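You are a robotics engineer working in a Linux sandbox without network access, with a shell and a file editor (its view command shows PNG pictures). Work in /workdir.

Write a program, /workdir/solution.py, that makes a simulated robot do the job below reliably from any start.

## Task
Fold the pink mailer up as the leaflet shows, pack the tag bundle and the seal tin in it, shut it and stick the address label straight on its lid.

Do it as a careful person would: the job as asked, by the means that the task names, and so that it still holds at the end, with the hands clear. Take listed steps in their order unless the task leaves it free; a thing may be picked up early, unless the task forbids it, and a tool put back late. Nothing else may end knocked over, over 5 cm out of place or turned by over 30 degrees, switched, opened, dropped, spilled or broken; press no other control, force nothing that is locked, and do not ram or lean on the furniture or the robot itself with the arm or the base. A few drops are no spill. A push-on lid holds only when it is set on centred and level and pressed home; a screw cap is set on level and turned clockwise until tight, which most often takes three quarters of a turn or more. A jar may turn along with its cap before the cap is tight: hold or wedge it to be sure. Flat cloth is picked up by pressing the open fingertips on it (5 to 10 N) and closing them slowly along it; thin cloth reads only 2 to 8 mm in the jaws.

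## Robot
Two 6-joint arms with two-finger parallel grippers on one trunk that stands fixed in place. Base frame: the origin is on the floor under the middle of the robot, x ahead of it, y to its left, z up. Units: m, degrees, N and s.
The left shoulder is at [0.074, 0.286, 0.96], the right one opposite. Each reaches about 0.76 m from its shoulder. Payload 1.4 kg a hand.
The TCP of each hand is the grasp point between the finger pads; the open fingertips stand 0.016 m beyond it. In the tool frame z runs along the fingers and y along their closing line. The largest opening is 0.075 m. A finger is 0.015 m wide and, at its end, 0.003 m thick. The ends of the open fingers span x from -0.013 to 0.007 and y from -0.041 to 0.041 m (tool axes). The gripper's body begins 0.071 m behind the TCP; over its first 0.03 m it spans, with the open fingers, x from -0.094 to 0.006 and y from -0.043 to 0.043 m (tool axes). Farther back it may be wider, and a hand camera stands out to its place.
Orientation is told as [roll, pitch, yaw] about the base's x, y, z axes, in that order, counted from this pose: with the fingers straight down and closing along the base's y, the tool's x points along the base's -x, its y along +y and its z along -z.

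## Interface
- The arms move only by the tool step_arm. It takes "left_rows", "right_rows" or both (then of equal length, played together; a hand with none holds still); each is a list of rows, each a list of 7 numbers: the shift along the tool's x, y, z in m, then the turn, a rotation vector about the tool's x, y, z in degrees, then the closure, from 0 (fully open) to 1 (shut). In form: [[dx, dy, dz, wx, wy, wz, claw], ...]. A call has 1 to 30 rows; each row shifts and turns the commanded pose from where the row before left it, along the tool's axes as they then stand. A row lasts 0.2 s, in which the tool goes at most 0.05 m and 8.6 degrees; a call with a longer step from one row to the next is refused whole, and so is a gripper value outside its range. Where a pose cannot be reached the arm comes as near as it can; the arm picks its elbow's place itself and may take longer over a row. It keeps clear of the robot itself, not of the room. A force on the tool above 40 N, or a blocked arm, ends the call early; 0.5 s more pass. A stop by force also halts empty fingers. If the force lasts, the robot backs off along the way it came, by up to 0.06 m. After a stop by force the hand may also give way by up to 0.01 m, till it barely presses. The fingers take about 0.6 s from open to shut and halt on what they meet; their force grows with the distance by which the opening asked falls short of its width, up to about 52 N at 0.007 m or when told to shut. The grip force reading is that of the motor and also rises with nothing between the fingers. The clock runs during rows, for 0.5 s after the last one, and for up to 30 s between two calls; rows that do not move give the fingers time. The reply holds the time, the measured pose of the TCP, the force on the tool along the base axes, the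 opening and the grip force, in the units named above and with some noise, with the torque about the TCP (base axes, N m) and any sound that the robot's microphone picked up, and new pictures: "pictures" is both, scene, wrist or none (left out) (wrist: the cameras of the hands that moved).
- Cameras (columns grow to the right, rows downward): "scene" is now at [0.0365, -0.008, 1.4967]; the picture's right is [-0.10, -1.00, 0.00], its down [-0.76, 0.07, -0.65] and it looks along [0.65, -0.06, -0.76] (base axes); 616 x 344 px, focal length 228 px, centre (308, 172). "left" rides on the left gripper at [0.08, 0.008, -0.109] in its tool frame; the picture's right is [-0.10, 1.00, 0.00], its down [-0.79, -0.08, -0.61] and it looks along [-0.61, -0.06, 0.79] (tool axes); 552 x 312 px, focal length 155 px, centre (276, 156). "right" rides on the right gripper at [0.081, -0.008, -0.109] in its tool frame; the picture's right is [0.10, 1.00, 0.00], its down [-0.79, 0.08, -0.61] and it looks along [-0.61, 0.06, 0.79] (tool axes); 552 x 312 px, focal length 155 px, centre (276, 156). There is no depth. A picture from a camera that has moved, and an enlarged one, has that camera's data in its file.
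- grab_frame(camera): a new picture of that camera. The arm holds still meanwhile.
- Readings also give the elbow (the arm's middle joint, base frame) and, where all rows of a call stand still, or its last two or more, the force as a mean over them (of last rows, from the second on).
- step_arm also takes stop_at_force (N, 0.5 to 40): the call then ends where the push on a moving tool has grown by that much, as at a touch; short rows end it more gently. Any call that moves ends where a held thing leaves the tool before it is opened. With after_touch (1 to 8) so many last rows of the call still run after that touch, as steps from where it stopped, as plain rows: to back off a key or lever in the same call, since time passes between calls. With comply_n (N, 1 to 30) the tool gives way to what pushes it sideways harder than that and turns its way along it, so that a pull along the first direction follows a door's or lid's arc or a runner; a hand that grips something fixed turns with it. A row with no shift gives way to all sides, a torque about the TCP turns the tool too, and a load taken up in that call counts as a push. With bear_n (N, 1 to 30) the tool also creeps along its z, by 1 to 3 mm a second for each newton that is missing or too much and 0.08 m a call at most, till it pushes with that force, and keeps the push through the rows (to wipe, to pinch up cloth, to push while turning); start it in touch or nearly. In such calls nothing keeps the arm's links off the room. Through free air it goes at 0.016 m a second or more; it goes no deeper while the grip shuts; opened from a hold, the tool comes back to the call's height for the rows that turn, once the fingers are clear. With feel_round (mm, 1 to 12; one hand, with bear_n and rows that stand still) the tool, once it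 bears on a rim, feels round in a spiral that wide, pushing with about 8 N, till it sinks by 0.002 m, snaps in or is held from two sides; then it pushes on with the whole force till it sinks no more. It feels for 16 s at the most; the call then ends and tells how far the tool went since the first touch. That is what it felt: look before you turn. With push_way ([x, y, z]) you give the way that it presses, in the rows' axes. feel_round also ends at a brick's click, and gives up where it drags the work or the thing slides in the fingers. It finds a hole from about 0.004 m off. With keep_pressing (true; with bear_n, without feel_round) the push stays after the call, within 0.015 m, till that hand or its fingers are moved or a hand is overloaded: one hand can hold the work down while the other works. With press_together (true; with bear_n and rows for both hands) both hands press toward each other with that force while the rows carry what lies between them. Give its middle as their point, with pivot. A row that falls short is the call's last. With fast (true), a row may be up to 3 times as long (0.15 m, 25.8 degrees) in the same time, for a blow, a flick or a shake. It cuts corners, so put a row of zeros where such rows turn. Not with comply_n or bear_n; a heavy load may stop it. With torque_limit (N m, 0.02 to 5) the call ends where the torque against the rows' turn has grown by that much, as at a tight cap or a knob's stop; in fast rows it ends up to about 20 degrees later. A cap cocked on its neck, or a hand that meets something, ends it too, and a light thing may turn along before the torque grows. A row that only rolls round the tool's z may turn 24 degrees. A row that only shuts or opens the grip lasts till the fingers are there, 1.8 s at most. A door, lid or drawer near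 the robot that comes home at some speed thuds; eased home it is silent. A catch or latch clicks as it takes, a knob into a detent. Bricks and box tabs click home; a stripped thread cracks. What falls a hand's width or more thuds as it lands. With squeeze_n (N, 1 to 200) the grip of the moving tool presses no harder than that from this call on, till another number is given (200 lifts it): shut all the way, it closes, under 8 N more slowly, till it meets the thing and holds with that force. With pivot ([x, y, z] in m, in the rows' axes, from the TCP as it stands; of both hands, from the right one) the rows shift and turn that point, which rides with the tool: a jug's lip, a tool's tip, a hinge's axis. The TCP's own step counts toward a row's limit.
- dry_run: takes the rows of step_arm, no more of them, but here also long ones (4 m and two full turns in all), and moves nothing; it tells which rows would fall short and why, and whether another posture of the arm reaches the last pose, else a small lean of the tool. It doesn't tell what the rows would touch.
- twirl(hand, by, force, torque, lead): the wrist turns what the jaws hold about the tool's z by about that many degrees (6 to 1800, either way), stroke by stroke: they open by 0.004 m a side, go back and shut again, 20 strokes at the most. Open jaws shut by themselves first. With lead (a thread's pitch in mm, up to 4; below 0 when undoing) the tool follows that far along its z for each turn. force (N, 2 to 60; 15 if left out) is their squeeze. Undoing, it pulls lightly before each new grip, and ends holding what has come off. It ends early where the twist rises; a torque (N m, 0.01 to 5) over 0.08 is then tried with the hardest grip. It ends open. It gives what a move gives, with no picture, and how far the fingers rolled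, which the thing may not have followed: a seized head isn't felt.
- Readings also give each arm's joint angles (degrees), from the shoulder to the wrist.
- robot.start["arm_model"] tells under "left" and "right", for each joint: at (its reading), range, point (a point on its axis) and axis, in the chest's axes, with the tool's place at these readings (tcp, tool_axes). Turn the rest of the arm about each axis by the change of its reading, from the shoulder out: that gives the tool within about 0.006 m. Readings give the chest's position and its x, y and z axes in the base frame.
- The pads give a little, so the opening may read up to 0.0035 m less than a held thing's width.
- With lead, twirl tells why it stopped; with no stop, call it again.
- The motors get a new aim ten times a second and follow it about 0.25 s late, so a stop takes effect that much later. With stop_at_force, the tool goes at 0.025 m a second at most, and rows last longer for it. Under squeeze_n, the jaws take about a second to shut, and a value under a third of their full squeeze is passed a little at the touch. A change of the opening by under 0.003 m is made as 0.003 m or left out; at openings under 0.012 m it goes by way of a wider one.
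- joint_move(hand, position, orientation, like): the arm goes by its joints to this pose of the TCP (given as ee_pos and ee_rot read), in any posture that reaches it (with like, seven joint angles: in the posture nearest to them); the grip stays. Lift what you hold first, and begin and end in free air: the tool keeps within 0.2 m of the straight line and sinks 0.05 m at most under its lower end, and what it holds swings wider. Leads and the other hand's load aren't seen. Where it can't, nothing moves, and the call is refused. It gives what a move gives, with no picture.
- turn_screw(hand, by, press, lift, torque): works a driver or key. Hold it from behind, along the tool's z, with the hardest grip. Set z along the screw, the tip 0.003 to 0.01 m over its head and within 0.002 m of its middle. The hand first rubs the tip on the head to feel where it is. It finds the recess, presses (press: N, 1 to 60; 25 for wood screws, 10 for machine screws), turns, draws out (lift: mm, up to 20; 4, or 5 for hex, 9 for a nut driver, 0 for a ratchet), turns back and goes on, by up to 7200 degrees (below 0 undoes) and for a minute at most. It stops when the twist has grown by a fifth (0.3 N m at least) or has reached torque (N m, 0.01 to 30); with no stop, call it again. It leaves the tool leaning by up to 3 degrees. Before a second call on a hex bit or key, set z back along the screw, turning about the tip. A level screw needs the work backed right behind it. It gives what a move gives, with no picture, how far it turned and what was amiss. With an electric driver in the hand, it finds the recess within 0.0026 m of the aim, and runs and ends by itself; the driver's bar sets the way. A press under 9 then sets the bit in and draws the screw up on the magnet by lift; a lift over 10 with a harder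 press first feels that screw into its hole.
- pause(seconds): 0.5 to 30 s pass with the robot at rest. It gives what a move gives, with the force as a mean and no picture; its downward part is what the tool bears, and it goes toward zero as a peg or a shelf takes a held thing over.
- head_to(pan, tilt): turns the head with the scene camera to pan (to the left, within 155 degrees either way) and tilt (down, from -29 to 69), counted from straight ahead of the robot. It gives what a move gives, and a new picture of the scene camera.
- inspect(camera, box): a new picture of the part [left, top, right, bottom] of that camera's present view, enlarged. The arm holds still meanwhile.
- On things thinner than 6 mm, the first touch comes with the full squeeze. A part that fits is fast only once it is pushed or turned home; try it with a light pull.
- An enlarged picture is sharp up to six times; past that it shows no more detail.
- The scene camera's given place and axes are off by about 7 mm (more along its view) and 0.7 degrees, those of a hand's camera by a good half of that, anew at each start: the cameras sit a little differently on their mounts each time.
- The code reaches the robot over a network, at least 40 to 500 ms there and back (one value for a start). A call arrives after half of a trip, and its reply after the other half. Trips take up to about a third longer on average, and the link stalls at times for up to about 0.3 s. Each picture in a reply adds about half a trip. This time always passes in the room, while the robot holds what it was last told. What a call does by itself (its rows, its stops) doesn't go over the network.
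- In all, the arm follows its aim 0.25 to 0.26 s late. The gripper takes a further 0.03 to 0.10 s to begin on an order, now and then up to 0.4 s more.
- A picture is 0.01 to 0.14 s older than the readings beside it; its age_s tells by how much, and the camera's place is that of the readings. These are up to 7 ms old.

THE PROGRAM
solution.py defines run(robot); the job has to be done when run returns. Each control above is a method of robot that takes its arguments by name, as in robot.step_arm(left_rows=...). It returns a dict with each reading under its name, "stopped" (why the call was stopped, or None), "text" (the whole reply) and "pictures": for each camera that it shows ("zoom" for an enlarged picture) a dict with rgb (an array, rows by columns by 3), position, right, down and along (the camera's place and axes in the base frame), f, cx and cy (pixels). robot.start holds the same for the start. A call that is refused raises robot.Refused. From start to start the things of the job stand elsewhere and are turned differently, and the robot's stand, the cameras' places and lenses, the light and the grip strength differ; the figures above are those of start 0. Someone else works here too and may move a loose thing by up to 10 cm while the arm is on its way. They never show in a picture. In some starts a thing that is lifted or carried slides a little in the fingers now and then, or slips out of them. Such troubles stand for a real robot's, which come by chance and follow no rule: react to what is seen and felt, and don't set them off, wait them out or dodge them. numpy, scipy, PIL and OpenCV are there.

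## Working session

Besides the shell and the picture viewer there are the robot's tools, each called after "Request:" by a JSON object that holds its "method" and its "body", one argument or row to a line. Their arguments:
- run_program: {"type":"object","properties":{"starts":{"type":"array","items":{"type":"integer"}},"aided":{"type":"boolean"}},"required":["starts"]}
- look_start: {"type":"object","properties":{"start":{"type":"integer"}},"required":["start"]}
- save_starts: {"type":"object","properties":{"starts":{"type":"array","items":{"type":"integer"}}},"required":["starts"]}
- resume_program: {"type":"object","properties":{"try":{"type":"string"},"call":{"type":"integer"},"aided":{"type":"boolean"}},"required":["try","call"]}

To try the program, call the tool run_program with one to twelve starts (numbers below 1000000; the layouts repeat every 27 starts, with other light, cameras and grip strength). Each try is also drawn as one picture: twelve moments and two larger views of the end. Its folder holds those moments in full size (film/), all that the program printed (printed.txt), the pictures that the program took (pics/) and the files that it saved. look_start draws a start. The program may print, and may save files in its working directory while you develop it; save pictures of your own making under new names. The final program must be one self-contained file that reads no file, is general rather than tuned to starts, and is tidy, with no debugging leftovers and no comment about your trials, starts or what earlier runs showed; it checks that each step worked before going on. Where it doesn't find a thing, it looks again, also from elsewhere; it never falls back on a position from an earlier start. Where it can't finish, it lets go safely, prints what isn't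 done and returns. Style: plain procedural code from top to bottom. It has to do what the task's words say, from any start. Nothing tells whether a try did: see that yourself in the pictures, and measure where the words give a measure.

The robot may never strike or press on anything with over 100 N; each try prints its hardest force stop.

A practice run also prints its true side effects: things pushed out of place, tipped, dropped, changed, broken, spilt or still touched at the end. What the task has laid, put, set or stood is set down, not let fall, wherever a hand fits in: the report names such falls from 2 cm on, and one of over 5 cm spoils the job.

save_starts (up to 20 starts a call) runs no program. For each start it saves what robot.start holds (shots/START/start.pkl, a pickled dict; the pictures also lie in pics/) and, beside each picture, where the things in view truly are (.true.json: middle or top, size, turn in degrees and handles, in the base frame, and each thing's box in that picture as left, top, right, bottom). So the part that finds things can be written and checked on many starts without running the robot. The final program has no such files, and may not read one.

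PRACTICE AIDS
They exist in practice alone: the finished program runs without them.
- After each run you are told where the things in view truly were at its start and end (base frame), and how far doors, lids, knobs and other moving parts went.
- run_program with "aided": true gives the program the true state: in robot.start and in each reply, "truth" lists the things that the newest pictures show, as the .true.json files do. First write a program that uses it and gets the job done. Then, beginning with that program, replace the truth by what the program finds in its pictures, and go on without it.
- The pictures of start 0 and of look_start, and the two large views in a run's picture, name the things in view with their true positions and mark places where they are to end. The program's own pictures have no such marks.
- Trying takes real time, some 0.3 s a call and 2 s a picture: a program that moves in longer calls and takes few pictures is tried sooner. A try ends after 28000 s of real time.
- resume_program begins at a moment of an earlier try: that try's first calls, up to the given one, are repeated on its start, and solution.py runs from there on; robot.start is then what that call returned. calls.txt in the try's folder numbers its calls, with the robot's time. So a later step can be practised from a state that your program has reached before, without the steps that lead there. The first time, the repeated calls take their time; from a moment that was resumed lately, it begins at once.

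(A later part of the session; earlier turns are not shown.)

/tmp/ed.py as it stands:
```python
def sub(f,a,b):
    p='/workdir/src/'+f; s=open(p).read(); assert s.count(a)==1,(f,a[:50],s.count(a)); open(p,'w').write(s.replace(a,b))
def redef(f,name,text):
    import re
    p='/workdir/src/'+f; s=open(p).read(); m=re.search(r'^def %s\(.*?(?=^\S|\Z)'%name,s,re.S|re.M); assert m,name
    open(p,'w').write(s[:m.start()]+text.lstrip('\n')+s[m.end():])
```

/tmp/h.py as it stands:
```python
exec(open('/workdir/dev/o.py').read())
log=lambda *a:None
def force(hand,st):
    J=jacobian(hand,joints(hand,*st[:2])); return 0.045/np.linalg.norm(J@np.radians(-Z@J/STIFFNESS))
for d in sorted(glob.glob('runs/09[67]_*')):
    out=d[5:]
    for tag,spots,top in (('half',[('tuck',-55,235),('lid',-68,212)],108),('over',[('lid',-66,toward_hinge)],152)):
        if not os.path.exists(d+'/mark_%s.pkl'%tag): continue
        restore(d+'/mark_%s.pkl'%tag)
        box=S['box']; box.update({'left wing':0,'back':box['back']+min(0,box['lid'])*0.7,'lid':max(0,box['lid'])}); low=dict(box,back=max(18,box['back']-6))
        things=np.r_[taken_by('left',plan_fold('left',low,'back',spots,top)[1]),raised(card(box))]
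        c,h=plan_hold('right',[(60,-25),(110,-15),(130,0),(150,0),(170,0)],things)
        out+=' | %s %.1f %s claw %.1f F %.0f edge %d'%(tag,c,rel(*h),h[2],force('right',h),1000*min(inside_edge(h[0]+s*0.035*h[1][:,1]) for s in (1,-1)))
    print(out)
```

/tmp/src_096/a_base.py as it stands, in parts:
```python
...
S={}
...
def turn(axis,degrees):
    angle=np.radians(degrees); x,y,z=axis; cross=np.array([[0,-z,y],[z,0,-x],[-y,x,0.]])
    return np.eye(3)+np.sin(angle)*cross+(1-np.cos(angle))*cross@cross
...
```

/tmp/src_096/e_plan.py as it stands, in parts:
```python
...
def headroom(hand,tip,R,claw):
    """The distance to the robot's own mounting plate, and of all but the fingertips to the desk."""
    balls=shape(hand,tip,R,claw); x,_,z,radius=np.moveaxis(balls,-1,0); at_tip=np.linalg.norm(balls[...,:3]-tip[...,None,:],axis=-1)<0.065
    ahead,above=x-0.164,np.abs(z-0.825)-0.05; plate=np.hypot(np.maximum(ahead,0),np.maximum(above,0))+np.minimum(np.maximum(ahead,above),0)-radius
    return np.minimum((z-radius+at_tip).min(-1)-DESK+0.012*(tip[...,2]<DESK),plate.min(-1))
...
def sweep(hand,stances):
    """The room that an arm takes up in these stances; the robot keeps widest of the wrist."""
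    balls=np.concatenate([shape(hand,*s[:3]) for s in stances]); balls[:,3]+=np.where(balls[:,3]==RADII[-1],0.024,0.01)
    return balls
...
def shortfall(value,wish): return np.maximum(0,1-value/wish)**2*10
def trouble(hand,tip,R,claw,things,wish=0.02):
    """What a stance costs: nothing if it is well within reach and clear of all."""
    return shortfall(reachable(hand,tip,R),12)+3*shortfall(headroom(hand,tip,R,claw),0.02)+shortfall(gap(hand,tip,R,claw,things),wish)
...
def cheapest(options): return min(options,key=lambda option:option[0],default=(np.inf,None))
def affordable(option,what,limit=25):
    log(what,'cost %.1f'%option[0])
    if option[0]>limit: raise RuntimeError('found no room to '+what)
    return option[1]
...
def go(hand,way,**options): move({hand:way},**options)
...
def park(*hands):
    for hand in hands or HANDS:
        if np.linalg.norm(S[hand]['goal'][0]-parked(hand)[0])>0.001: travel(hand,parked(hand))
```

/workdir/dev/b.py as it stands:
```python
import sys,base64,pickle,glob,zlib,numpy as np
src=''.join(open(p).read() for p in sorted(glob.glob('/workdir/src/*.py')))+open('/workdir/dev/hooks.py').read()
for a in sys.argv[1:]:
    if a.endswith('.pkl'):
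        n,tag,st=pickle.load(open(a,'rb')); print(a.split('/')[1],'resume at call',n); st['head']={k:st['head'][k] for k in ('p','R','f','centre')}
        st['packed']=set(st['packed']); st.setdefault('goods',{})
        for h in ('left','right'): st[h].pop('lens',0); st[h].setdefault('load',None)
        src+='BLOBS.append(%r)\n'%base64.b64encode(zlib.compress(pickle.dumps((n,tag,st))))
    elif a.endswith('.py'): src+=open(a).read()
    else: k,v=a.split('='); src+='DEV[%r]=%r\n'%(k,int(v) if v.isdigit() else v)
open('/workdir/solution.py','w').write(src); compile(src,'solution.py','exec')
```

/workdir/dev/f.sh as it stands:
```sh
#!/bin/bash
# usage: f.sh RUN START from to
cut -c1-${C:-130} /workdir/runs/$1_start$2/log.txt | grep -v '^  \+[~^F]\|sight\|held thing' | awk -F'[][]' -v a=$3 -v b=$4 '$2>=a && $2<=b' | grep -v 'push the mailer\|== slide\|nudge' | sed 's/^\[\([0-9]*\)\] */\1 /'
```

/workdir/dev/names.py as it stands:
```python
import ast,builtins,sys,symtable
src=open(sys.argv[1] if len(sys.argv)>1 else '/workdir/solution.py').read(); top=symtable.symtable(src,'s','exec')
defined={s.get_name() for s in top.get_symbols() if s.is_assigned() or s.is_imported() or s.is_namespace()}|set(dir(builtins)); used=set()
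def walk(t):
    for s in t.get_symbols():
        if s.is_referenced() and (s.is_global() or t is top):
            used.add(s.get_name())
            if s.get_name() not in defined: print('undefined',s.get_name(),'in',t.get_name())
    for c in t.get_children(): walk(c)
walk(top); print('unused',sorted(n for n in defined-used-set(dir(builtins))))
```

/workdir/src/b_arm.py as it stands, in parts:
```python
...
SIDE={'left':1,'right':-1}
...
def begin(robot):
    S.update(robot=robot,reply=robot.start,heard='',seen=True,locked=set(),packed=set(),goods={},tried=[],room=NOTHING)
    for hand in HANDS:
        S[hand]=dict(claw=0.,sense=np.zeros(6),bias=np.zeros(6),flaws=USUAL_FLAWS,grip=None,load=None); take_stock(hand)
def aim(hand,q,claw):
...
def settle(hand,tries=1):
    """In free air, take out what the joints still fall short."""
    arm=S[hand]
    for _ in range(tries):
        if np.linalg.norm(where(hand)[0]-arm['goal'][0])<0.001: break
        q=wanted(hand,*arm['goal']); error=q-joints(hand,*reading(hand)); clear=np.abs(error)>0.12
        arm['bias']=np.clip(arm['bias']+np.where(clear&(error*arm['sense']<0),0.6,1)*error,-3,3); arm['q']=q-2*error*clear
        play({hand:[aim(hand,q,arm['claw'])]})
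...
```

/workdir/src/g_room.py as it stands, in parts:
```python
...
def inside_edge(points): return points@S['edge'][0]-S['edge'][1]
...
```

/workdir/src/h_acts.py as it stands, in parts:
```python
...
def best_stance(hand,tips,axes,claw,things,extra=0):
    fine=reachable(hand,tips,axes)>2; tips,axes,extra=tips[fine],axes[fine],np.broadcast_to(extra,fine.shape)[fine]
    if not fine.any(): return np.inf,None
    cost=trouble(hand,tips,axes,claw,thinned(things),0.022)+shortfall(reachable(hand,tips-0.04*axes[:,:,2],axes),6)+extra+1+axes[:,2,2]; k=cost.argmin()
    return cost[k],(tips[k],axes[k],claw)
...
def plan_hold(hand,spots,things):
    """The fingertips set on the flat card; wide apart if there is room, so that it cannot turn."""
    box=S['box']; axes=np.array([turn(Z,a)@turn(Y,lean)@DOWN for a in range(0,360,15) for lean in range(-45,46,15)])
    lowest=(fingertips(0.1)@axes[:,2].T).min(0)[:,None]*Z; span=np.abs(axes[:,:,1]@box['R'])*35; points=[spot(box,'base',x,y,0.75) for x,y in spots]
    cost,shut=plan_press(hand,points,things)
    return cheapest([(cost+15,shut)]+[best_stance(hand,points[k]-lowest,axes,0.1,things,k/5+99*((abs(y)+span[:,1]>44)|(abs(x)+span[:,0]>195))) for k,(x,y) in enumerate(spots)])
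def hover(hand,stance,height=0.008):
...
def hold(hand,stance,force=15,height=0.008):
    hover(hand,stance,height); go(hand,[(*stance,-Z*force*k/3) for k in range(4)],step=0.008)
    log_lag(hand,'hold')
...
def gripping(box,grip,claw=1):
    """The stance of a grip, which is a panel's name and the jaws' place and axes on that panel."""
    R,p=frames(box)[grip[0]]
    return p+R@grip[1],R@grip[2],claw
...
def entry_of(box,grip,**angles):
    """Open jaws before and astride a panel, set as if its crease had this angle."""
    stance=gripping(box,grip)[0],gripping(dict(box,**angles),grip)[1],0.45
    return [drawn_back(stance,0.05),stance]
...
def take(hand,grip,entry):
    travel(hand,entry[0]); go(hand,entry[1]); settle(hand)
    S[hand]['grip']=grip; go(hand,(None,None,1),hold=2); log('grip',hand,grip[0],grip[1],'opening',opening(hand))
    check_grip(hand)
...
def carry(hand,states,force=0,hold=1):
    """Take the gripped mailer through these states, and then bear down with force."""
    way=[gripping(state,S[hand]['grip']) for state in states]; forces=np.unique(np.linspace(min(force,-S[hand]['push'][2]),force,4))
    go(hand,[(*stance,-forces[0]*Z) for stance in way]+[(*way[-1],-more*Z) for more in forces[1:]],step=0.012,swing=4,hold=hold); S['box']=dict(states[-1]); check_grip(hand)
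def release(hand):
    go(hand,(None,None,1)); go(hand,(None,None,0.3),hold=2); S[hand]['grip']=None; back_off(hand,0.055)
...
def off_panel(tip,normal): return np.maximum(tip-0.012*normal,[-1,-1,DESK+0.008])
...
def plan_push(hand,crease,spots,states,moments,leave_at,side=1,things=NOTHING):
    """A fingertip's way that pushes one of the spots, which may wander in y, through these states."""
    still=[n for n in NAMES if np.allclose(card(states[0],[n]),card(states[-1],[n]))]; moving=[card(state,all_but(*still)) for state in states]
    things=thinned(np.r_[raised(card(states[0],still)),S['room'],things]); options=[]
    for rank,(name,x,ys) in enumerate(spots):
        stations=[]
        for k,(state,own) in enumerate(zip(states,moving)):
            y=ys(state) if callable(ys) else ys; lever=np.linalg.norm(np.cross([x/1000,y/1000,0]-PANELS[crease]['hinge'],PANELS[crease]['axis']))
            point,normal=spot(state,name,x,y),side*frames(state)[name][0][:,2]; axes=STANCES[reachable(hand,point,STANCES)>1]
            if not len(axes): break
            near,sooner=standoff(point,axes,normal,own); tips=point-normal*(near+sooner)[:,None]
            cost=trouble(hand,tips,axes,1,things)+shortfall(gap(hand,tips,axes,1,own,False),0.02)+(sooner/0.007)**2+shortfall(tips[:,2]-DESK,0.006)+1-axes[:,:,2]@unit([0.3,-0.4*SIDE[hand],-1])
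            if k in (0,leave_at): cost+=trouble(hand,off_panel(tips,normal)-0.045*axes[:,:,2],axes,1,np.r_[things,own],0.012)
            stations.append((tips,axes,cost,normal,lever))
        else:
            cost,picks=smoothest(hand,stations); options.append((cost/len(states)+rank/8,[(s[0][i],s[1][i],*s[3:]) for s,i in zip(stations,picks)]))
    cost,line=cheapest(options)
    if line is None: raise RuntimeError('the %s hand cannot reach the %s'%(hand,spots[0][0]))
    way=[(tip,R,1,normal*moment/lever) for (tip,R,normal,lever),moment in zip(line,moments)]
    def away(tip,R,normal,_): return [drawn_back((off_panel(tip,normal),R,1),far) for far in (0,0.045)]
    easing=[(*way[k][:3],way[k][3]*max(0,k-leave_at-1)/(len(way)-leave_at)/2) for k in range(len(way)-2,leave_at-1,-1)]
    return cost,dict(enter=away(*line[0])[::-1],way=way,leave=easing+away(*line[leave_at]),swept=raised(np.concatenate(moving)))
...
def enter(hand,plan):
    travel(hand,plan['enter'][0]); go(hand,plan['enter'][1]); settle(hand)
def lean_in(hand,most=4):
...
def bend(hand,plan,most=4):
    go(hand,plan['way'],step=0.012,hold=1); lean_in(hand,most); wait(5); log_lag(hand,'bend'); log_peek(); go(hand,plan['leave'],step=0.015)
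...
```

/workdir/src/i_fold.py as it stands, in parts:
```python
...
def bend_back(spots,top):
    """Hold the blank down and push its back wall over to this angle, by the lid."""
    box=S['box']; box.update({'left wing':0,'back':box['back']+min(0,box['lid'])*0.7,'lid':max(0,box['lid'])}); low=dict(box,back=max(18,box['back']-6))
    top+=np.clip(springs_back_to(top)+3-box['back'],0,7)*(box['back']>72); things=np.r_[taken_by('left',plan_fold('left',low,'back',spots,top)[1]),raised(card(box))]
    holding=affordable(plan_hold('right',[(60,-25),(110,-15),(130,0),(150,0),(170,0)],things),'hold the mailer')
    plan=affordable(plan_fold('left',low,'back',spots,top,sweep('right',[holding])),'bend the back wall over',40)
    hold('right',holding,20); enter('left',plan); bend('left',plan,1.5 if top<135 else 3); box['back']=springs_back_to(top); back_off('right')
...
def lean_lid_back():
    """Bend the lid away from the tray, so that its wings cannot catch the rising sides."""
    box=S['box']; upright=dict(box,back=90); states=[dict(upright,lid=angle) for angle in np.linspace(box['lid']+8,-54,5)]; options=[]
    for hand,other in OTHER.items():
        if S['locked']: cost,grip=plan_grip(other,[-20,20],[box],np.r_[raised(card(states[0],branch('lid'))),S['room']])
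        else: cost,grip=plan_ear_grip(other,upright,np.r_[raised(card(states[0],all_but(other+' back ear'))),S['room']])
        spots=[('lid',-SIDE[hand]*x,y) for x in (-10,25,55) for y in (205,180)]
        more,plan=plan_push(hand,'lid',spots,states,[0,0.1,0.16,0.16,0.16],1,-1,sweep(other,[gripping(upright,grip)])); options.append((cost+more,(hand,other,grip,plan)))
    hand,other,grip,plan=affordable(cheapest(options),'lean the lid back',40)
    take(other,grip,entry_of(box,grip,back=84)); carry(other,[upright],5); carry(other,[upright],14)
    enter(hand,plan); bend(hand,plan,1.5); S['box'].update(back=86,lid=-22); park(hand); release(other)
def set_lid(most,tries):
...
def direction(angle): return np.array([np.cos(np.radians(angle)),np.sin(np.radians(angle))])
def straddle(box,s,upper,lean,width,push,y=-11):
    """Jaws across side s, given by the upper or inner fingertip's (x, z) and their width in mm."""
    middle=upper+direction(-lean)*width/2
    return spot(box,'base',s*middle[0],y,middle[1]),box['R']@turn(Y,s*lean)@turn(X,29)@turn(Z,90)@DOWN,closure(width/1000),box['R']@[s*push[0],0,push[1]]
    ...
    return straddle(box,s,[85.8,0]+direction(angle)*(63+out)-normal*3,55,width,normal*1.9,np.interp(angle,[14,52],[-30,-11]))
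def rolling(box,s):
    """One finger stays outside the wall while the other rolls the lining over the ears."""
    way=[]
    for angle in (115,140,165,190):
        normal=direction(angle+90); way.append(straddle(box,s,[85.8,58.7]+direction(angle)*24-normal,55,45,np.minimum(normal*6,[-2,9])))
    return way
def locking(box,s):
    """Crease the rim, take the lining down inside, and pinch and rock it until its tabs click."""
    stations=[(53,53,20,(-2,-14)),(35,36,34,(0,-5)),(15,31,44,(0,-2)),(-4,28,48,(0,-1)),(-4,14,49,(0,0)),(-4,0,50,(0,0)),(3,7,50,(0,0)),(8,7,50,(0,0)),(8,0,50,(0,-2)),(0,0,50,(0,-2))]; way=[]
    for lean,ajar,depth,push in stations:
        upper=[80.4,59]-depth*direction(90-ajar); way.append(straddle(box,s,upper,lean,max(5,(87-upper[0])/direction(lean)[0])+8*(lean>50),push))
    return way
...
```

```bash
cd /workdir; C=200 dev/f.sh 097 66 95 215 | grep -v "cost\|route"; grep -B4 -A1 "force on the tool" runs/097_start66/raw.txt | cut -c1-140
```

```text
100 look (263 139 -89 t0) 0.89 T(261 141 751 -89 t0) 
107 tilted [ 4.045  0.711  0.097 -0.561]
107 seesaw T(261 141 753 -90 t1)  front -4
107 seesaw right lag [ 2 -3 -3] push 1.5
109 tilted [-0.264  0.239  0.136  7.164]
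109 seesaw T(260 142 762 -90 t9)  front -4
109 seesaw right lag [ 2 -1 -4] push 1.5
111 tilted [-2.994  0.212 -0.461 21.152]
111 seesaw T(256 142 777 -90 t22)  front -4
111 seesaw right lag [ 2  0 -3] push 1.5
115 grip left left wing [-0.098  0.182  0.   ] opening 0.0011
116 peek T(257 142 773 -90 t19)  front -6 LG 27
121 look (339 112 -79 t-4) 0.77 T(338 115 757 -80 t4)  front ?/7 back 6/19 lid 9/0 RW ?/9 LW -0/10 LG 25
126 hold right lag [ 4  0 -3] push 15.0
129 peek T(336 117 753 -78 t1)  back 68 lid 5 LG 25
137 look (339 113 -79 t0) 0.86 T(338 116 751 -79 t0)  back 31/38 LG 12/26
137 #### half  t=276 real=324
137 == raise the back wall
143 hold right lag [0 3 4] push 20.0
145 stopped: stopped in row 2 (left hand): the force on the tool passed its limit at 40 N (the readings
145 STOP []
145 SNAG raise the back wall : the arms were stopped: stopped in row 2 (left hand): the force on the tool passed its limit at 40 N (the readings are from after the stop); the commanded pose is now t
154 look (339 110 -79 t0) 0.85 T(338 112 751 -79 t0)  back 32 LG 12/0
154 == raise the back wall
160 hold right lag [-1  6  4] push 20.0
161 !! reach left [0.553 0.208 0.804] 17.589117701263675 0.001144907131677697
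165 bend left lag [2 2 6] push 0.9
166 peek T(337 112 751 -79 t0)  back 109 lid 7 LG 11
172 look (340 110 -79 t0) 0.83 T(338 112 751 -79 t0)  back 58 LG 11/0
172 #### front  t=382 real=455
172 == raise the front wall
180 look (362 114 -79 t52) 0.95 T(360 116 795 -79 t52)  back ?/54 LG 11
184 opening 0.0013
185 peek T(344 114 790 -80 t45)  front 44 back 49
187 peek T(345 131 754 -81 t3)  front 86 back 49
191 look (363 132 -79 t0) 0.87 T(359 134 751 -80 t0)  front ?/45 back 51 LG 11
191 #### over  t=436 real=521
191 == stand the back wall up
197 stopped: stopped in row 5 (right hand): the force on the tool passed its limit at 40 N (the reading
197 STOP []
197 SNAG stand the back wall up : the arms were stopped: stopped in row 5 (right hand): the force on the tool passed its limit at 40 N (the readings are from after the stop); the commanded pose is n
205 look (362 132 -79 t0) 0.86 T(359 134 751 -80 t0)  front 48 back 52 LG 11/0
205 == stand the back wall up
211 hold right lag [-5 -1  6] push 20.0
[141] F [1, 3] step_arm []
[142] F [1, 2] step_arm []
[143] F [1, 10] step_arm []
[144] F [3, 9] step_arm []
[145] F [4, 1] step_arm ['stops so far: 1, the hardest at 40 N', 'stopped in row 2 (left hand): the force on the tool passed its limit at 40
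[146] F [2, 0] step_arm ['stops so far: 1, the hardest at 40 N']
--
[193] F [1, 6] step_arm ['stops so far: 1, the hardest at 40 N']
[194] F [2, 4] step_arm ['stops so far: 1, the hardest at 40 N']
[195] F [1, 2] step_arm ['stops so far: 1, the hardest at 40 N']
[196] F [1, 2] step_arm ['stops so far: 1, the hardest at 40 N']
[197] F [0, 2] step_arm ['stops so far: 2, the hardest at 40 N', 'stopped in row 5 (right hand): the force on the tool passed its limit at 4
[198] F [3, 3] step_arm ['stops so far: 2, the hardest at 40 N']
```

```bash
cd /workdir; cp -r src /tmp/src_097b; cat dev/ed.py; python3 - <<'P'
exec(open('/workdir/dev/ed.py').read())
sub('i_fold.py',"""        spots=[('lid',-SIDE[hand]*x,y) for x in (-10,25,55) for y in (205,180)]
        more,plan=plan_push(hand,'lid',spots,states,[0,0.1,0.16,0.16,0.16],1,-1,sweep(other,[gripping(upright,grip)])); options.append((cost+more,(hand,other,grip,plan)))
    hand,other,grip,plan=affordable(cheapest(options),'lean the lid back',40)
    take(other,grip,entry_of(box,grip,back=84)); carry(other,[upright],5); carry(other,[upright],14)
    enter(hand,plan); bend(hand,plan,1.5); S['box'].update(back=86,lid=-22); park(hand); release(other)""",
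"""        spots=[('lid',-SIDE[hand]*x,y) for x in (-35,-10,25,55) for y in (205,180)]
        more,plan=plan_push(hand,'lid',spots,states,[0,0.1,0.16,0.16,0.16],1,-1,sweep(other,[gripping(upright,grip)])); options.append((cost+more+6*S[hand]['leans'],(hand,other,grip,plan)))
    hand,other,grip,plan=affordable(cheapest(options),'lean the lid back',50); S[hand]['leans']+=1
    take(other,grip,entry_of(box,grip,back=84)); carry(other,[upright],5); carry(other,[upright],14)
    # Heeling the hand presses the tray's far side down too, so that the tray cannot swivel.
    tip,R=S[other]['goal']; go(other,(tip,turn(box['R'][:,1],5*SIDE[other])@R,1,-18*Z))
    enter(hand,plan); bend(hand,plan,1.5); S['box'].update(back=86,lid=-22); park(hand); go(other,(tip,R,1,-5*Z)); release(other)""")
sub('b_arm.py',"grip=None,load=None)","grip=None,load=None,leans=0)")
redef('i_fold.py','rolling','''def rolling(box,s):
    """One finger stays outside the wall while the other rolls the rim and the lining over the ears."""
    way=[]
    for angle,out,width in ((115,24,45),(140,22,45),(165,18,34),(190,16,31)):
        normal=direction(angle+90); way.append(straddle(box,s,[85.8,58.7]+direction(angle)*out-normal,55,width,np.minimum(normal*150/out,[-2,9])))
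    return way
''')
sub('i_fold.py',"(53,53,20,(-2,-14))","(53,53,20,(-2,-17))")
sub('h_acts.py',"go(hand,[(*stance,-Z*force*k/3) for k in range(4)],step=0.008)","go(hand,[(*stance,-Z*part) for part in (0,*np.geomspace(1,force,7))],step=0.004)")
sub('h_acts.py',"""[best_stance(hand,points[k]-lowest,axes,0.1,things,k/5+99*((abs(y)+span[:,1]>44)|(abs(x)+span[:,0]>195))) for k,(x,y) in enumerate(spots)])""",
"""[best_stance(hand,point-lowest,axes,0.1,things,abs(x)/40+shortfall(inside_edge(point)-span[:,1]/1000,0.03)+99*((abs(y)+span[:,1]>44)|(abs(x)+span[:,0]>195))) for point,(x,y) in zip(points,spots)])""")
sub('h_acts.py',"cheapest([(cost+15,shut)]","cheapest([(cost+18,shut)]")
sub('i_fold.py',"[(60,-25),(110,-15),(130,0),(150,0),(170,0)],things),'hold the mailer')","[(20,-30),(60,-25),(60,0),(110,-15),(130,0),(150,0),(170,0)],things),'hold the mailer',30)")
sub('h_acts.py',"go(hand,plan['enter'][1]); settle(hand)","go(hand,plan['enter'][1],step=0.012); settle(hand)")
sub('h_acts.py',"            if k in (0,leave_at): cost+=trouble(hand,off_panel(tips,normal)-0.045*axes[:,:,2],axes,1,np.r_[things,own],0.012)",
"            if k in (0,leave_at): off=off_panel(tips,normal); cost+=trouble(hand,off-0.045*axes[:,:,2],axes,1,np.r_[things,own],0.012)+shortfall(headroom(hand,off,axes,1),0.015)")
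P
sed -i 's/\[(60,-25),(110,-15),(130,0),(150,0),(170,0)\]/[(20,-30),(60,-25),(60,0),(110,-15),(130,0),(150,0),(170,0)]/' /tmp/h.py; python3 /tmp/h.py | cut -c1-140
```

```text
def sub(f,a,b):
    p='/workdir/src/'+f; s=open(p).read(); assert s.count(a)==1,(f,a[:50],s.count(a)); open(p,'w').write(s.replace(a,b))
def redef(f,name,text):
    import re
    p='/workdir/src/'+f; s=open(p).read(); m=re.search(r'^def %s\(.*?(?=^\S|\Z)'%name,s,re.S|re.M); assert m,name
    open(p,'w').write(s[:m.start()]+text.lstrip('\n')+s[m.end():])
096_start28 | half 5.0 (20,-29,4 l1,-7 x1,-7,-7) claw 0.1 F 5 edge 33 | over 13.5 (170,0,4 l5,-5 x5,-5,-7) claw 0.1 F 6 edge 99
096_start30 | half 5.3 (60,-25,4 l0,-7 x0,-7,-7) claw 0.1 F 6 edge 107 | over 6.6 (169,0,3 l5,0 x-9,-1,5) claw 0.1 F 8 edge 157
096_start32 | half 5.2 (20,-29,4 l1,-7 x1,-7,-7) claw 0.1 F 6 edge 30 | over 12.6 (170,0,4 l5,-5 x5,-5,-7) claw 0.1 F 6 edge 90
096_start33 | half 8.1 (150,0,4 l7,-1 x7,-1,-7) claw 0.1 F 6 edge 45 | over 14.5 (169,0,4 l5,-5 x5,-5,-7) claw 0.1 F 5 edge 88
096_start35 | half 6.2 (60,-24,4 l1,-7 x1,-7,-7) claw 0.1 F 5 edge 88 | over 6.7 (170,0,4 l7,-2 x7,-2,-7) claw 0.1 F 7 edge 122
096_start36 | half 4.7 (20,-29,4 l1,-7 x1,-7,-7) claw 0.1 F 6 edge 104 | over 19.4 (130,0,2 l3,0 x-10,-1,3) claw 0.1 F 8 edge 163
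096_start37 | half 6.7 (170,0,4 l7,-3 x7,-3,-7) claw 0.1 F 7 edge 132 | over 6.5 (170,0,3 l5,0 x-9,-1,5) claw 0.1 F 8 edge 173
096_start41 | half 6.7 (170,0,4 l6,-3 x6,-3,-7) claw 0.1 F 7 edge 95 | over 6.7 (170,0,4 l7,-1 x7,-1,-7) claw 0.1 F 8 edge 119
096_start45 | half 5.5 (60,-24,4 l1,-7 x1,-7,-7) claw 0.1 F 7 edge 109 | over 6.7 (170,0,4 l7,-1 x7,-1,-7) claw 0.1 F 8 edge 152
096_start46 | half 5.4 (20,-29,4 l1,-7 x1,-7,-7) claw 0.1 F 5 edge 32 | over 16.6 (170,0,3 l4,-2 x8,-4,-5) claw 0.1 F 7 edge 92
096_start47 | half 8.6 (169,0,2 l2,1 x-8,-5,3) claw 0.1 F 11 edge 167 | over 7.6 (170,0,4 l7,2 x7,2,-7) claw 0.1 F 10 edge 183
096_start50 | half 5.2 (59,-24,4 l0,-7 x0,-7,-7) claw 0.1 F 6 edge 65 | over 6.6 (170,0,3 l5,0 x-9,-1,5) claw 0.1 F 9 edge 106
097_start56 | half 4.6 (20,-29,4 l1,-7 x1,-7,-7) claw 0.1 F 6 edge 114 | over 7.7 (169,0,4 l7,2 x7,2,-7) claw 0.1 F 10 edge 176
097_start58 | half 4.5 (20,-29,4 l1,-7 x1,-7,-7) claw 0.1 F 5 edge 31 | over 13.6 (170,0,4 l5,-5 x5,-5,-7) claw 0.1 F 5 edge 90
097_start61 | half 5.3 (20,-29,4 l1,-7 x1,-7,-7) claw 0.1 F 5 edge 41 | over 6.6 (170,0,3 l5,0 x-9,0,5) claw 0.1 F 7 edge 114
097_start65
097_start66 | half 9.7 (150,0,3 l-2,-4 x4,8,5) claw 0.1 F 9 edge 162 | over 12.6 (170,0,4 l7,2 x7,2,-7) claw 0.1 F 11 edge 168
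097_start67 | half 4.8 (19,-30,4 l1,-7 x1,-7,-7) claw 0.1 F 5 edge 99 | over 6.7 (169,0,4 l7,-1 x7,-1,-7) claw 0.1 F 8 edge 147
097_start69 | half 4.6 (20,-29,4 l1,-7 x1,-7,-7) claw 0.1 F 5 edge 98 | over 9.4 (169,0,4 l7,2 x7,2,-7) claw 0.1 F 9 edge 169
097_start71 | half 6.1 (59,-25,4 l1,-7 x1,-7,-7) claw 0.1 F 6 edge 143 | over 6.7 (170,0,4 l7,-1 x7,-1,-7) claw 0.1 F 9 edge 178
097_start75 | half 5.3 (59,-24,4 l1,-7 x1,-7,-7) claw 0.1 F 6 edge 48 | over 13.0 (169,0,4 l5,-5 x5,-5,-7) claw 0.1 F 5 edge 95
097_start76 | half 5.2 (60,-25,4 l1,-7 x1,-7,-7) claw 0.1 F 6 edge 46 | over 6.6 (170,0,3 l5,0 x-9,-1,5) claw 0.1 F 8 edge 106
097_start78 | half 5.4 (60,-24,4 l0,-7 x0,-7,-7) claw 0.1 F 7 edge 37 | over 6.6 (170,0,3 l5,0 x-9,-1,5) claw 0.1 F 8 edge 85
097_start80 | half 5.0 (19,-30,4 l1,-7 x1,-7,-7) claw 0.1 F 5 edge 70 | over 7.1 (169,0,3 l5,2 x-8,-3,5) claw 0.1 F 9 edge 140
```

```bash
cd /workdir; cat src/j_pack.py
```

```text
#= Packing
# Each of the goods: width, length, the height of what is seen of it, and its x in the mailer.
GOODS={'tag bundle':(0.042,0.076,0.009,-35),'seal tin':(0.05,0.05,0.017,26)}
# How far in front of the label the goods are laid out on the board.
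ROW={'tag bundle':0.09,'seal tin':0.167}
def is_inside(point): return (np.abs((point-S['box']['p'])@S['box']['R'])[:2]<[0.075,0.05]).all()
def ground(point):
    """The height of the board, the mailer's base or the desk at a place."""
    return BOARD_TOP if on_board(point) else DESK+CARD*is_inside(point)
def on_ground(point): return np.r_[point[:2],ground(point)]
def sight(name,cam,centre,half):
    """Find one of the goods in a picture, from which the label and the empty mailer are blacked out."""
    rgb=np.array(cam['rgb']); corners=placed(S['label'],block((-33,33),(-45,45),[0])); looks='packed '+name if is_inside(centre) and 'tag' in name else name
    if ((corners-cam['p'])@cam['R'][:,2]).min()>0.03: cv2.fillConvexPoly(rgb,cv2.convexHull(project(cam,corners).astype('i4')),0)
    if not is_inside(centre): rgb[silhouette(frames(S['box']),cam)>0]=0
    for reach in (half,0.02):
        thing=locate(looks,dict(cam,rgb=rgb),on_ground(centre)+GOODS[name][2]*Z,reach); centre=thing['p']
    log_sight(name,cam,thing)
    return dict(thing,p=on_ground(centre))
def note_label(cam,half):
    label=locate('label',cam,S['label']['p'],half); log_sight('address label',cam,label)
    if label['score']>1: place_feeder(label)
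    return label['score']>1
def note_goods(name,cam):
    """Look for a thing where it was last seen, then in its place on the board, then around both."""
    places=[S['goods'][name]['p']] if name in S['goods'] else []
    for half,centre in [(half,centre) for half in (0.03,0.13) for centre in places+[placed(S['label'],-ROW[name]*Y)]]:
        thing=sight(name,cam,centre,half)
        if thing['score']>0.65: S['goods'][name]=thing; return True
    return False
def overlook(wanted):
    """Look down on the board from the right hand, until the wanted thing has been seen."""
    note_label(snapshot(S['label']['p'],0.16),0.11); board=placed(S['label'],np.array([0,-0.06,-0.05]))
    for stance in viewpoints('right',board,3,14):
        travel('right',stance,0.04); cam=seen_by('right'); seen={'label':note_label(cam,0.03)}
        for name in GOODS:
            if name in S['packed']: continue
            seen[name]=note_goods(name,cam)
        if seen['label'] and seen[wanted]: return True
def seek(name):
    """Look for a thing on the board, then around it, then on the way to the mailer."""
    if overlook(name): return
    park(); board=placed(S['label'],-0.1*Y)*[1,1,0]+DESK*Z
    for centre in (board,(board+S['box']['p'])/2,S['box']['p']):
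        thing=sight(name,snapshot(centre,0.22),centre,0.18)
        if thing['score']>0.65: S['goods'][name]=thing; return
    raise RuntimeError('cannot find the '+name)
def goods_balls(name,thing):
    outline=np.pad(LOOKS[name][1][0][2],((0,0),(0,1)))
    return thinned(thick(placed(thing,np.linspace(outline,np.roll(outline,1,0),7).reshape(-1,3))+0.012*Z,0.003))
def besides(name): return np.concatenate([goods_balls(*good) for good in S['goods'].items() if good[0]!=name]+[raised(card(S['box'])),S['room']])
def graspings(hand,name,thing,claw,shift):
    """Stances that take a thing by its width, this far along its length, and what they cost."""
    oblong=LOOKS[name][0]>1; yaws=[a+b for a in (0,180) for b in range(-16,17,8)] if oblong else range(0,360,15)
    choices=np.array([(yaw,slope,lean) for yaw in yaws for slope in (-10,-5,0,5,10) for lean in np.arange(-52.5,53,7.5)])
    axes=thing['R']@Rotation.from_euler('ZXY',choices,degrees=True).as_matrix()@DOWN; along=thing['R'][:,0]*np.sign(np.cos(np.radians(choices[:,:1])))
    tips=thing['p']+shift*along+0.003*axes[:,:,2]*[1,1,0]+(0.0015-(fingertips(claw)@axes[:,2].T).min(0))[:,None]*Z
    cost=(choices[:,1]/6)**2+(choices[:,2]/60)**2+oblong*(wrapped(choices[:,0],180)/15)**2+shortfall(-axes[:,2]@unit([-0.5,0,0.87]),0.7)/3
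    for tip,R,_ in S['tried']: cost+=8*(np.linalg.norm(tips-tip,axis=1)<0.03)*(axes[:,:,2]@R[:,2]>0.94)
    fine=reachable(hand,tips,axes)>1; tips,axes,cost=tips[fine],axes[fine],cost[fine]; things=thinned(besides(name)); things=things[np.linalg.norm(things[:,:3]-thing['p'],axis=1)<0.35]
    if fine.any(): cost+=np.max([trouble(hand,tips+up*Z,axes,claw,things,0.013) for up in (0,0.03,0.08)],0)+0.5*shortfall(gap(hand,tips,axes,claw,S['feeder']),0.025)
    return tips,axes,cost
def berth(name):
    """How the thing is to lie in the mailer: at its usual x, or else where there is room."""
    width,_,_,usual=GOODS[name]; taken=np.concatenate([NOTHING]+[goods_balls(other,S['goods'][other]) for other in S['packed']])
    places=[spot(S['box'],'base',x,0,0.75) for x in [side*(usual+more) for more in range(0,23,3) for side in (1,-1)]]
    return dict(p=max(places,key=lambda place:min(cdist([place[:2]],taken[:,:2]).min(initial=1),width/2+0.009)),R=S['box']['R']@turn(Z,90))
def holds(name):
    """The hands, each with the places along a thing's length at which it may take it."""
    return [(hand,shift) for hand in HANDS for shift in ((-0.016,0,0.016) if LOOKS[name][0]>1 else (0,))]
def awkwardness(name,thing): return min(graspings(hand,name,thing,closure(GOODS[name][0]+0.016),shift)[2].min(initial=99) for hand,shift in holds(name))
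def plan_transfer(name,goals):
    """The hand and the stances that take a thing to one of these goals, nearly level."""
    width,length,*_=GOODS[name]; claw=closure(width+0.016); options=[]
    for hand,shift in holds(name):
        picks=graspings(hand,name,S['goods'][name],claw,shift)
        for goal in goals if len(picks[2]) else ():
            ends=graspings(hand,name,goal,closure(width+0.007),shift); slant=cdist(picks[1][:,2],ends[1][:,2]); cost=2*picks[2][:,None]+ends[2]+(slant*length/0.01)**2+abs(shift)*60
            if not cost.size: continue
            i,j=np.unravel_index(cost.argmin(),cost.shape); placing=ends[0][j]+slant[i,j]*(length/2+abs(shift))*Z,ends[1][j],1
            options.append((cost[i,j],(transfer,hand,(picks[0][i],picks[1][i],claw),placing,goal)))
    return cheapest(options)
def open_places(name):
    """A few roomy places on the desk, near the right arm, where a thing can be gripped afresh."""
    points=grid((0.45,-0.2),0.21,0.03,DESK).reshape(-1,3); things=besides(name); room=np.minimum(cdist(points[:,:2],things[:,:2]).min(1),space(planar(points))+0.05)
    cost=shortfall(room,0.14)+shortfall(inside_edge(points),0.13)+10*np.abs(np.abs(planar(points-shoulder('right')))-0.47); chosen=[]
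    for point in points[np.argsort(cost)[:30]]:
        if all(np.linalg.norm(point-other)>0.08 for other in chosen): chosen.append(point)
    return [dict(p=point,R=turn(Z,np.degrees(np.angle(planar(point-shoulder('right'))))+yaw)) for point in chosen[:3] for yaw in (0,-50,50)[:3 if LOOKS[name][0]>1 else 1]]
def plan_shove(name):
    """The hand and stances that push a thing by its side, or drag it by its top, to where it is easier to take."""
    thing=S['goods'][name]; things=thinned(besides(name)); low=things[things[:,2]<BOARD_TOP+0.03,:2]; own=goods_balls(name,thing); oblong=LOOKS[name][0]>1; options=[]
    for ahead in [thing['R']@turn(Z,angle)[:,0] for angle in range(0,360,45)]:
        half=((own[:,:3]-thing['p'])@ahead).max(); square=np.abs(ahead@thing['R']).max()>0.9
        for length in (0.03,0.06,0.13):
            goal=dict(thing,p=on_ground(thing['p']+length*ahead)); swept=np.concatenate([own[:,:2]+far*ahead[:2] for far in (length/2,length)])
            if cdist(swept,low).min()<min(0.015,cdist(own[:,:2],low).min()-0.003) or inside_edge(goal['p'])<0.07: continue
            behind=[on_ground(thing['p']+(max(far,0)-half-0.012)*ahead)+(min(far,0)+0.012)*ahead+0.005*Z for far in np.linspace(-0.018,length-0.004,7)]
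            ways=[(behind,own,0)] if square or not oblong else []
            ways+=[([on_ground(thing['p']+far*ahead)+lead*ahead+0.017*Z for far in np.linspace(0,length,7)],NOTHING,4) for lead in (0,0.35*half*square) if oblong]
            cost,stances=cheapest([plan_slide(hand,*way,things) for hand in HANDS for way in ways])
            if cost<20: options.append((cost+2*awkwardness(name,goal)+30*length+4,(shove,*stances,goal)))
    return cheapest(options)
def plan_slide(hand,path,beside,force,things):
    """The shut fingertips' way along a path, coming down beside some things and bearing down with force."""
    tips=np.array(path)[:,None]-(CORNERS@STANCES[:,2].T).min(0)[:,None]*Z; fine=(reachable(hand,tips,STANCES)>0).all(0)&(STANCES[:,2,2]<-0.1*force); tips,axes=tips[:,fine],STANCES[fine]
    if not fine.any(): return np.inf,None
    cost=np.max([trouble(hand,row,axes,1,things,0.016) for row in (tips[0]+0.04*Z,*tips[::3])],0)+3*shortfall(gap(hand,tips[0],axes,1,beside+[0,0,0.005,0]),0.009)+1+axes[:,2,2]; k=cost.argmin()
    return cost[k],(hand,[(tip,axes[k],1,-force*Z) for tip in tips[:,k]])
def plan_step(name):
    """The next thing to do: pack the thing, set it down where it can be gripped afresh, or push it."""
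    cost,plan=plan_transfer(name,[berth(name)]); log('direct %.1f'%cost)
    if cost>22: more,relay=plan_transfer(name,open_places(name)); cost,plan=cheapest([(cost,plan),(more+6,relay)]); log('relay %.1f'%more)
    if cost>30:
        more,push=plan_shove(name); log('shove %.1f now %.1f'%(more,2*awkwardness(name,S['goods'][name])))
        if more<2*awkwardness(name,S['goods'][name]): return push
    return affordable((cost,plan),'pack the '+name,90)
def hover_over(hand,name,stance):
    """Bring the hand over a thing; how far that lies from where it was taken to be, if near."""
    park(OTHER[hand]); travel(hand,lifted_by(stance,0.055)); settle(hand,2); cam=seen_by(hand)
    before=S['goods'][name]; thing=sight(name,cam,before['p'],0.12); off=thing['p']-before['p']
    # The label may hide it from here.
    if thing['score']<0.75: return 0*off
    S['goods'][name]=thing
    if np.linalg.norm(off)<0.015 and abs(wrapped(heading(thing['R'])-heading(before['R']),180))<10: return off
def shove(name,hand,way,goal):
    off=hover_over(hand,name,way[0])
    if off is None: return
    way=[(tip+off*[1,1,0],*rest) for tip,*rest in way]; go(hand,lifted_by(way[0],0.02)); settle(hand); go(hand,[way[0][:3],way[0]],step=0.008,hold=1)
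    follow(hand,way[1:]+way[-1:]*2,3); log_lag(hand,'shove'); log_peek(); tip,R,_,push=way[-1]; back=0.008*unit(tip-way[0][0])*(not push.any())
    go(hand,[(tip-back+height*Z,R,1) for height in (0.004,0.06)]); S['goods'][name]=goal; seek(name)
def check_load(hand,name):
    log('load',name,opening(hand))
    if opening(hand)<0.004: S[hand]['load']=None
    if not -0.012<opening(hand)-GOODS[name][0]<0.008: raise RuntimeError('the %s is not in the jaws'%name)
def transfer(name,hand,picking,placing,goal):
    tip,R,claw=picking; off=hover_over(hand,name,picking); ajar=closure(GOODS[name][0]+0.007)
    if off is None: return
    picking=(tip+R[:,1]*(off@R[:,1])*[1,1,0],R,claw); go(hand,lifted_by(picking,0.025)); settle(hand); S['tried'].append(picking)
    go(hand,[picking,(*picking,-2*Z)],step=0.008,hold=1); log_lag(hand,'pick')
    if lag(hand)[2]<-0.008: raise RuntimeError('a finger came down on something')
    S[hand]['load']=picking; go(hand,(None,None,1,-2*Z),hold=8,squeeze_n=25); check_load(hand,name); S['tried'].pop(); log_peek()
    go(hand,[(*picking[:2],1),lifted_by(picking,0.08,1)],step=0.015); check_load(hand,name); check_mailer()
    travel(hand,lifted_by(placing,0.09),0.05); go(hand,lifted_by(placing,0.07)); settle(hand,2); check_load(hand,name)
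    go(hand,[placing,(*placing,-2*Z)],step=0.01,hold=1); log_lag(hand,'place'); log_peek()
    if lag(hand)[2]<-0.019: raise RuntimeError('the %s met something'%name)
    go(hand,(None,None,ajar),hold=3); S[hand]['load']=None; S['goods'][name]=goal
    go(hand,lifted_by(placing,0.08,ajar),step=0.015,squeeze_n=200)
    return is_inside(goal['p'])
def pack(name):
    for other in list(S['packed']): is_packed(other)
    seek(name)
    for _ in range(8):
        action,*plan=plan_step(name)
        if action(name,*plan): return
    raise RuntimeError('the %s could not be lined up'%name)
def is_packed(name):
    box=S['box']; thing=sight(name,snapshot(box['p'],0.12),box['p'],0.06)
    if thing['score']>0.55 and is_inside(thing['p']): S['goods'][name]=thing; S['packed'].add(name)
    return name in S['packed']
def pack_up():
    for name in GOODS: step(name[:3],insist,'pack the '+name,lambda:is_packed(name),at_home,pack,name)
```

```bash
cd /workdir; python3 dev/b.py once=0; python3 dev/names.py
```

```text
unused ['_', 'os', 'panel_points', 'run', 'sys']
```

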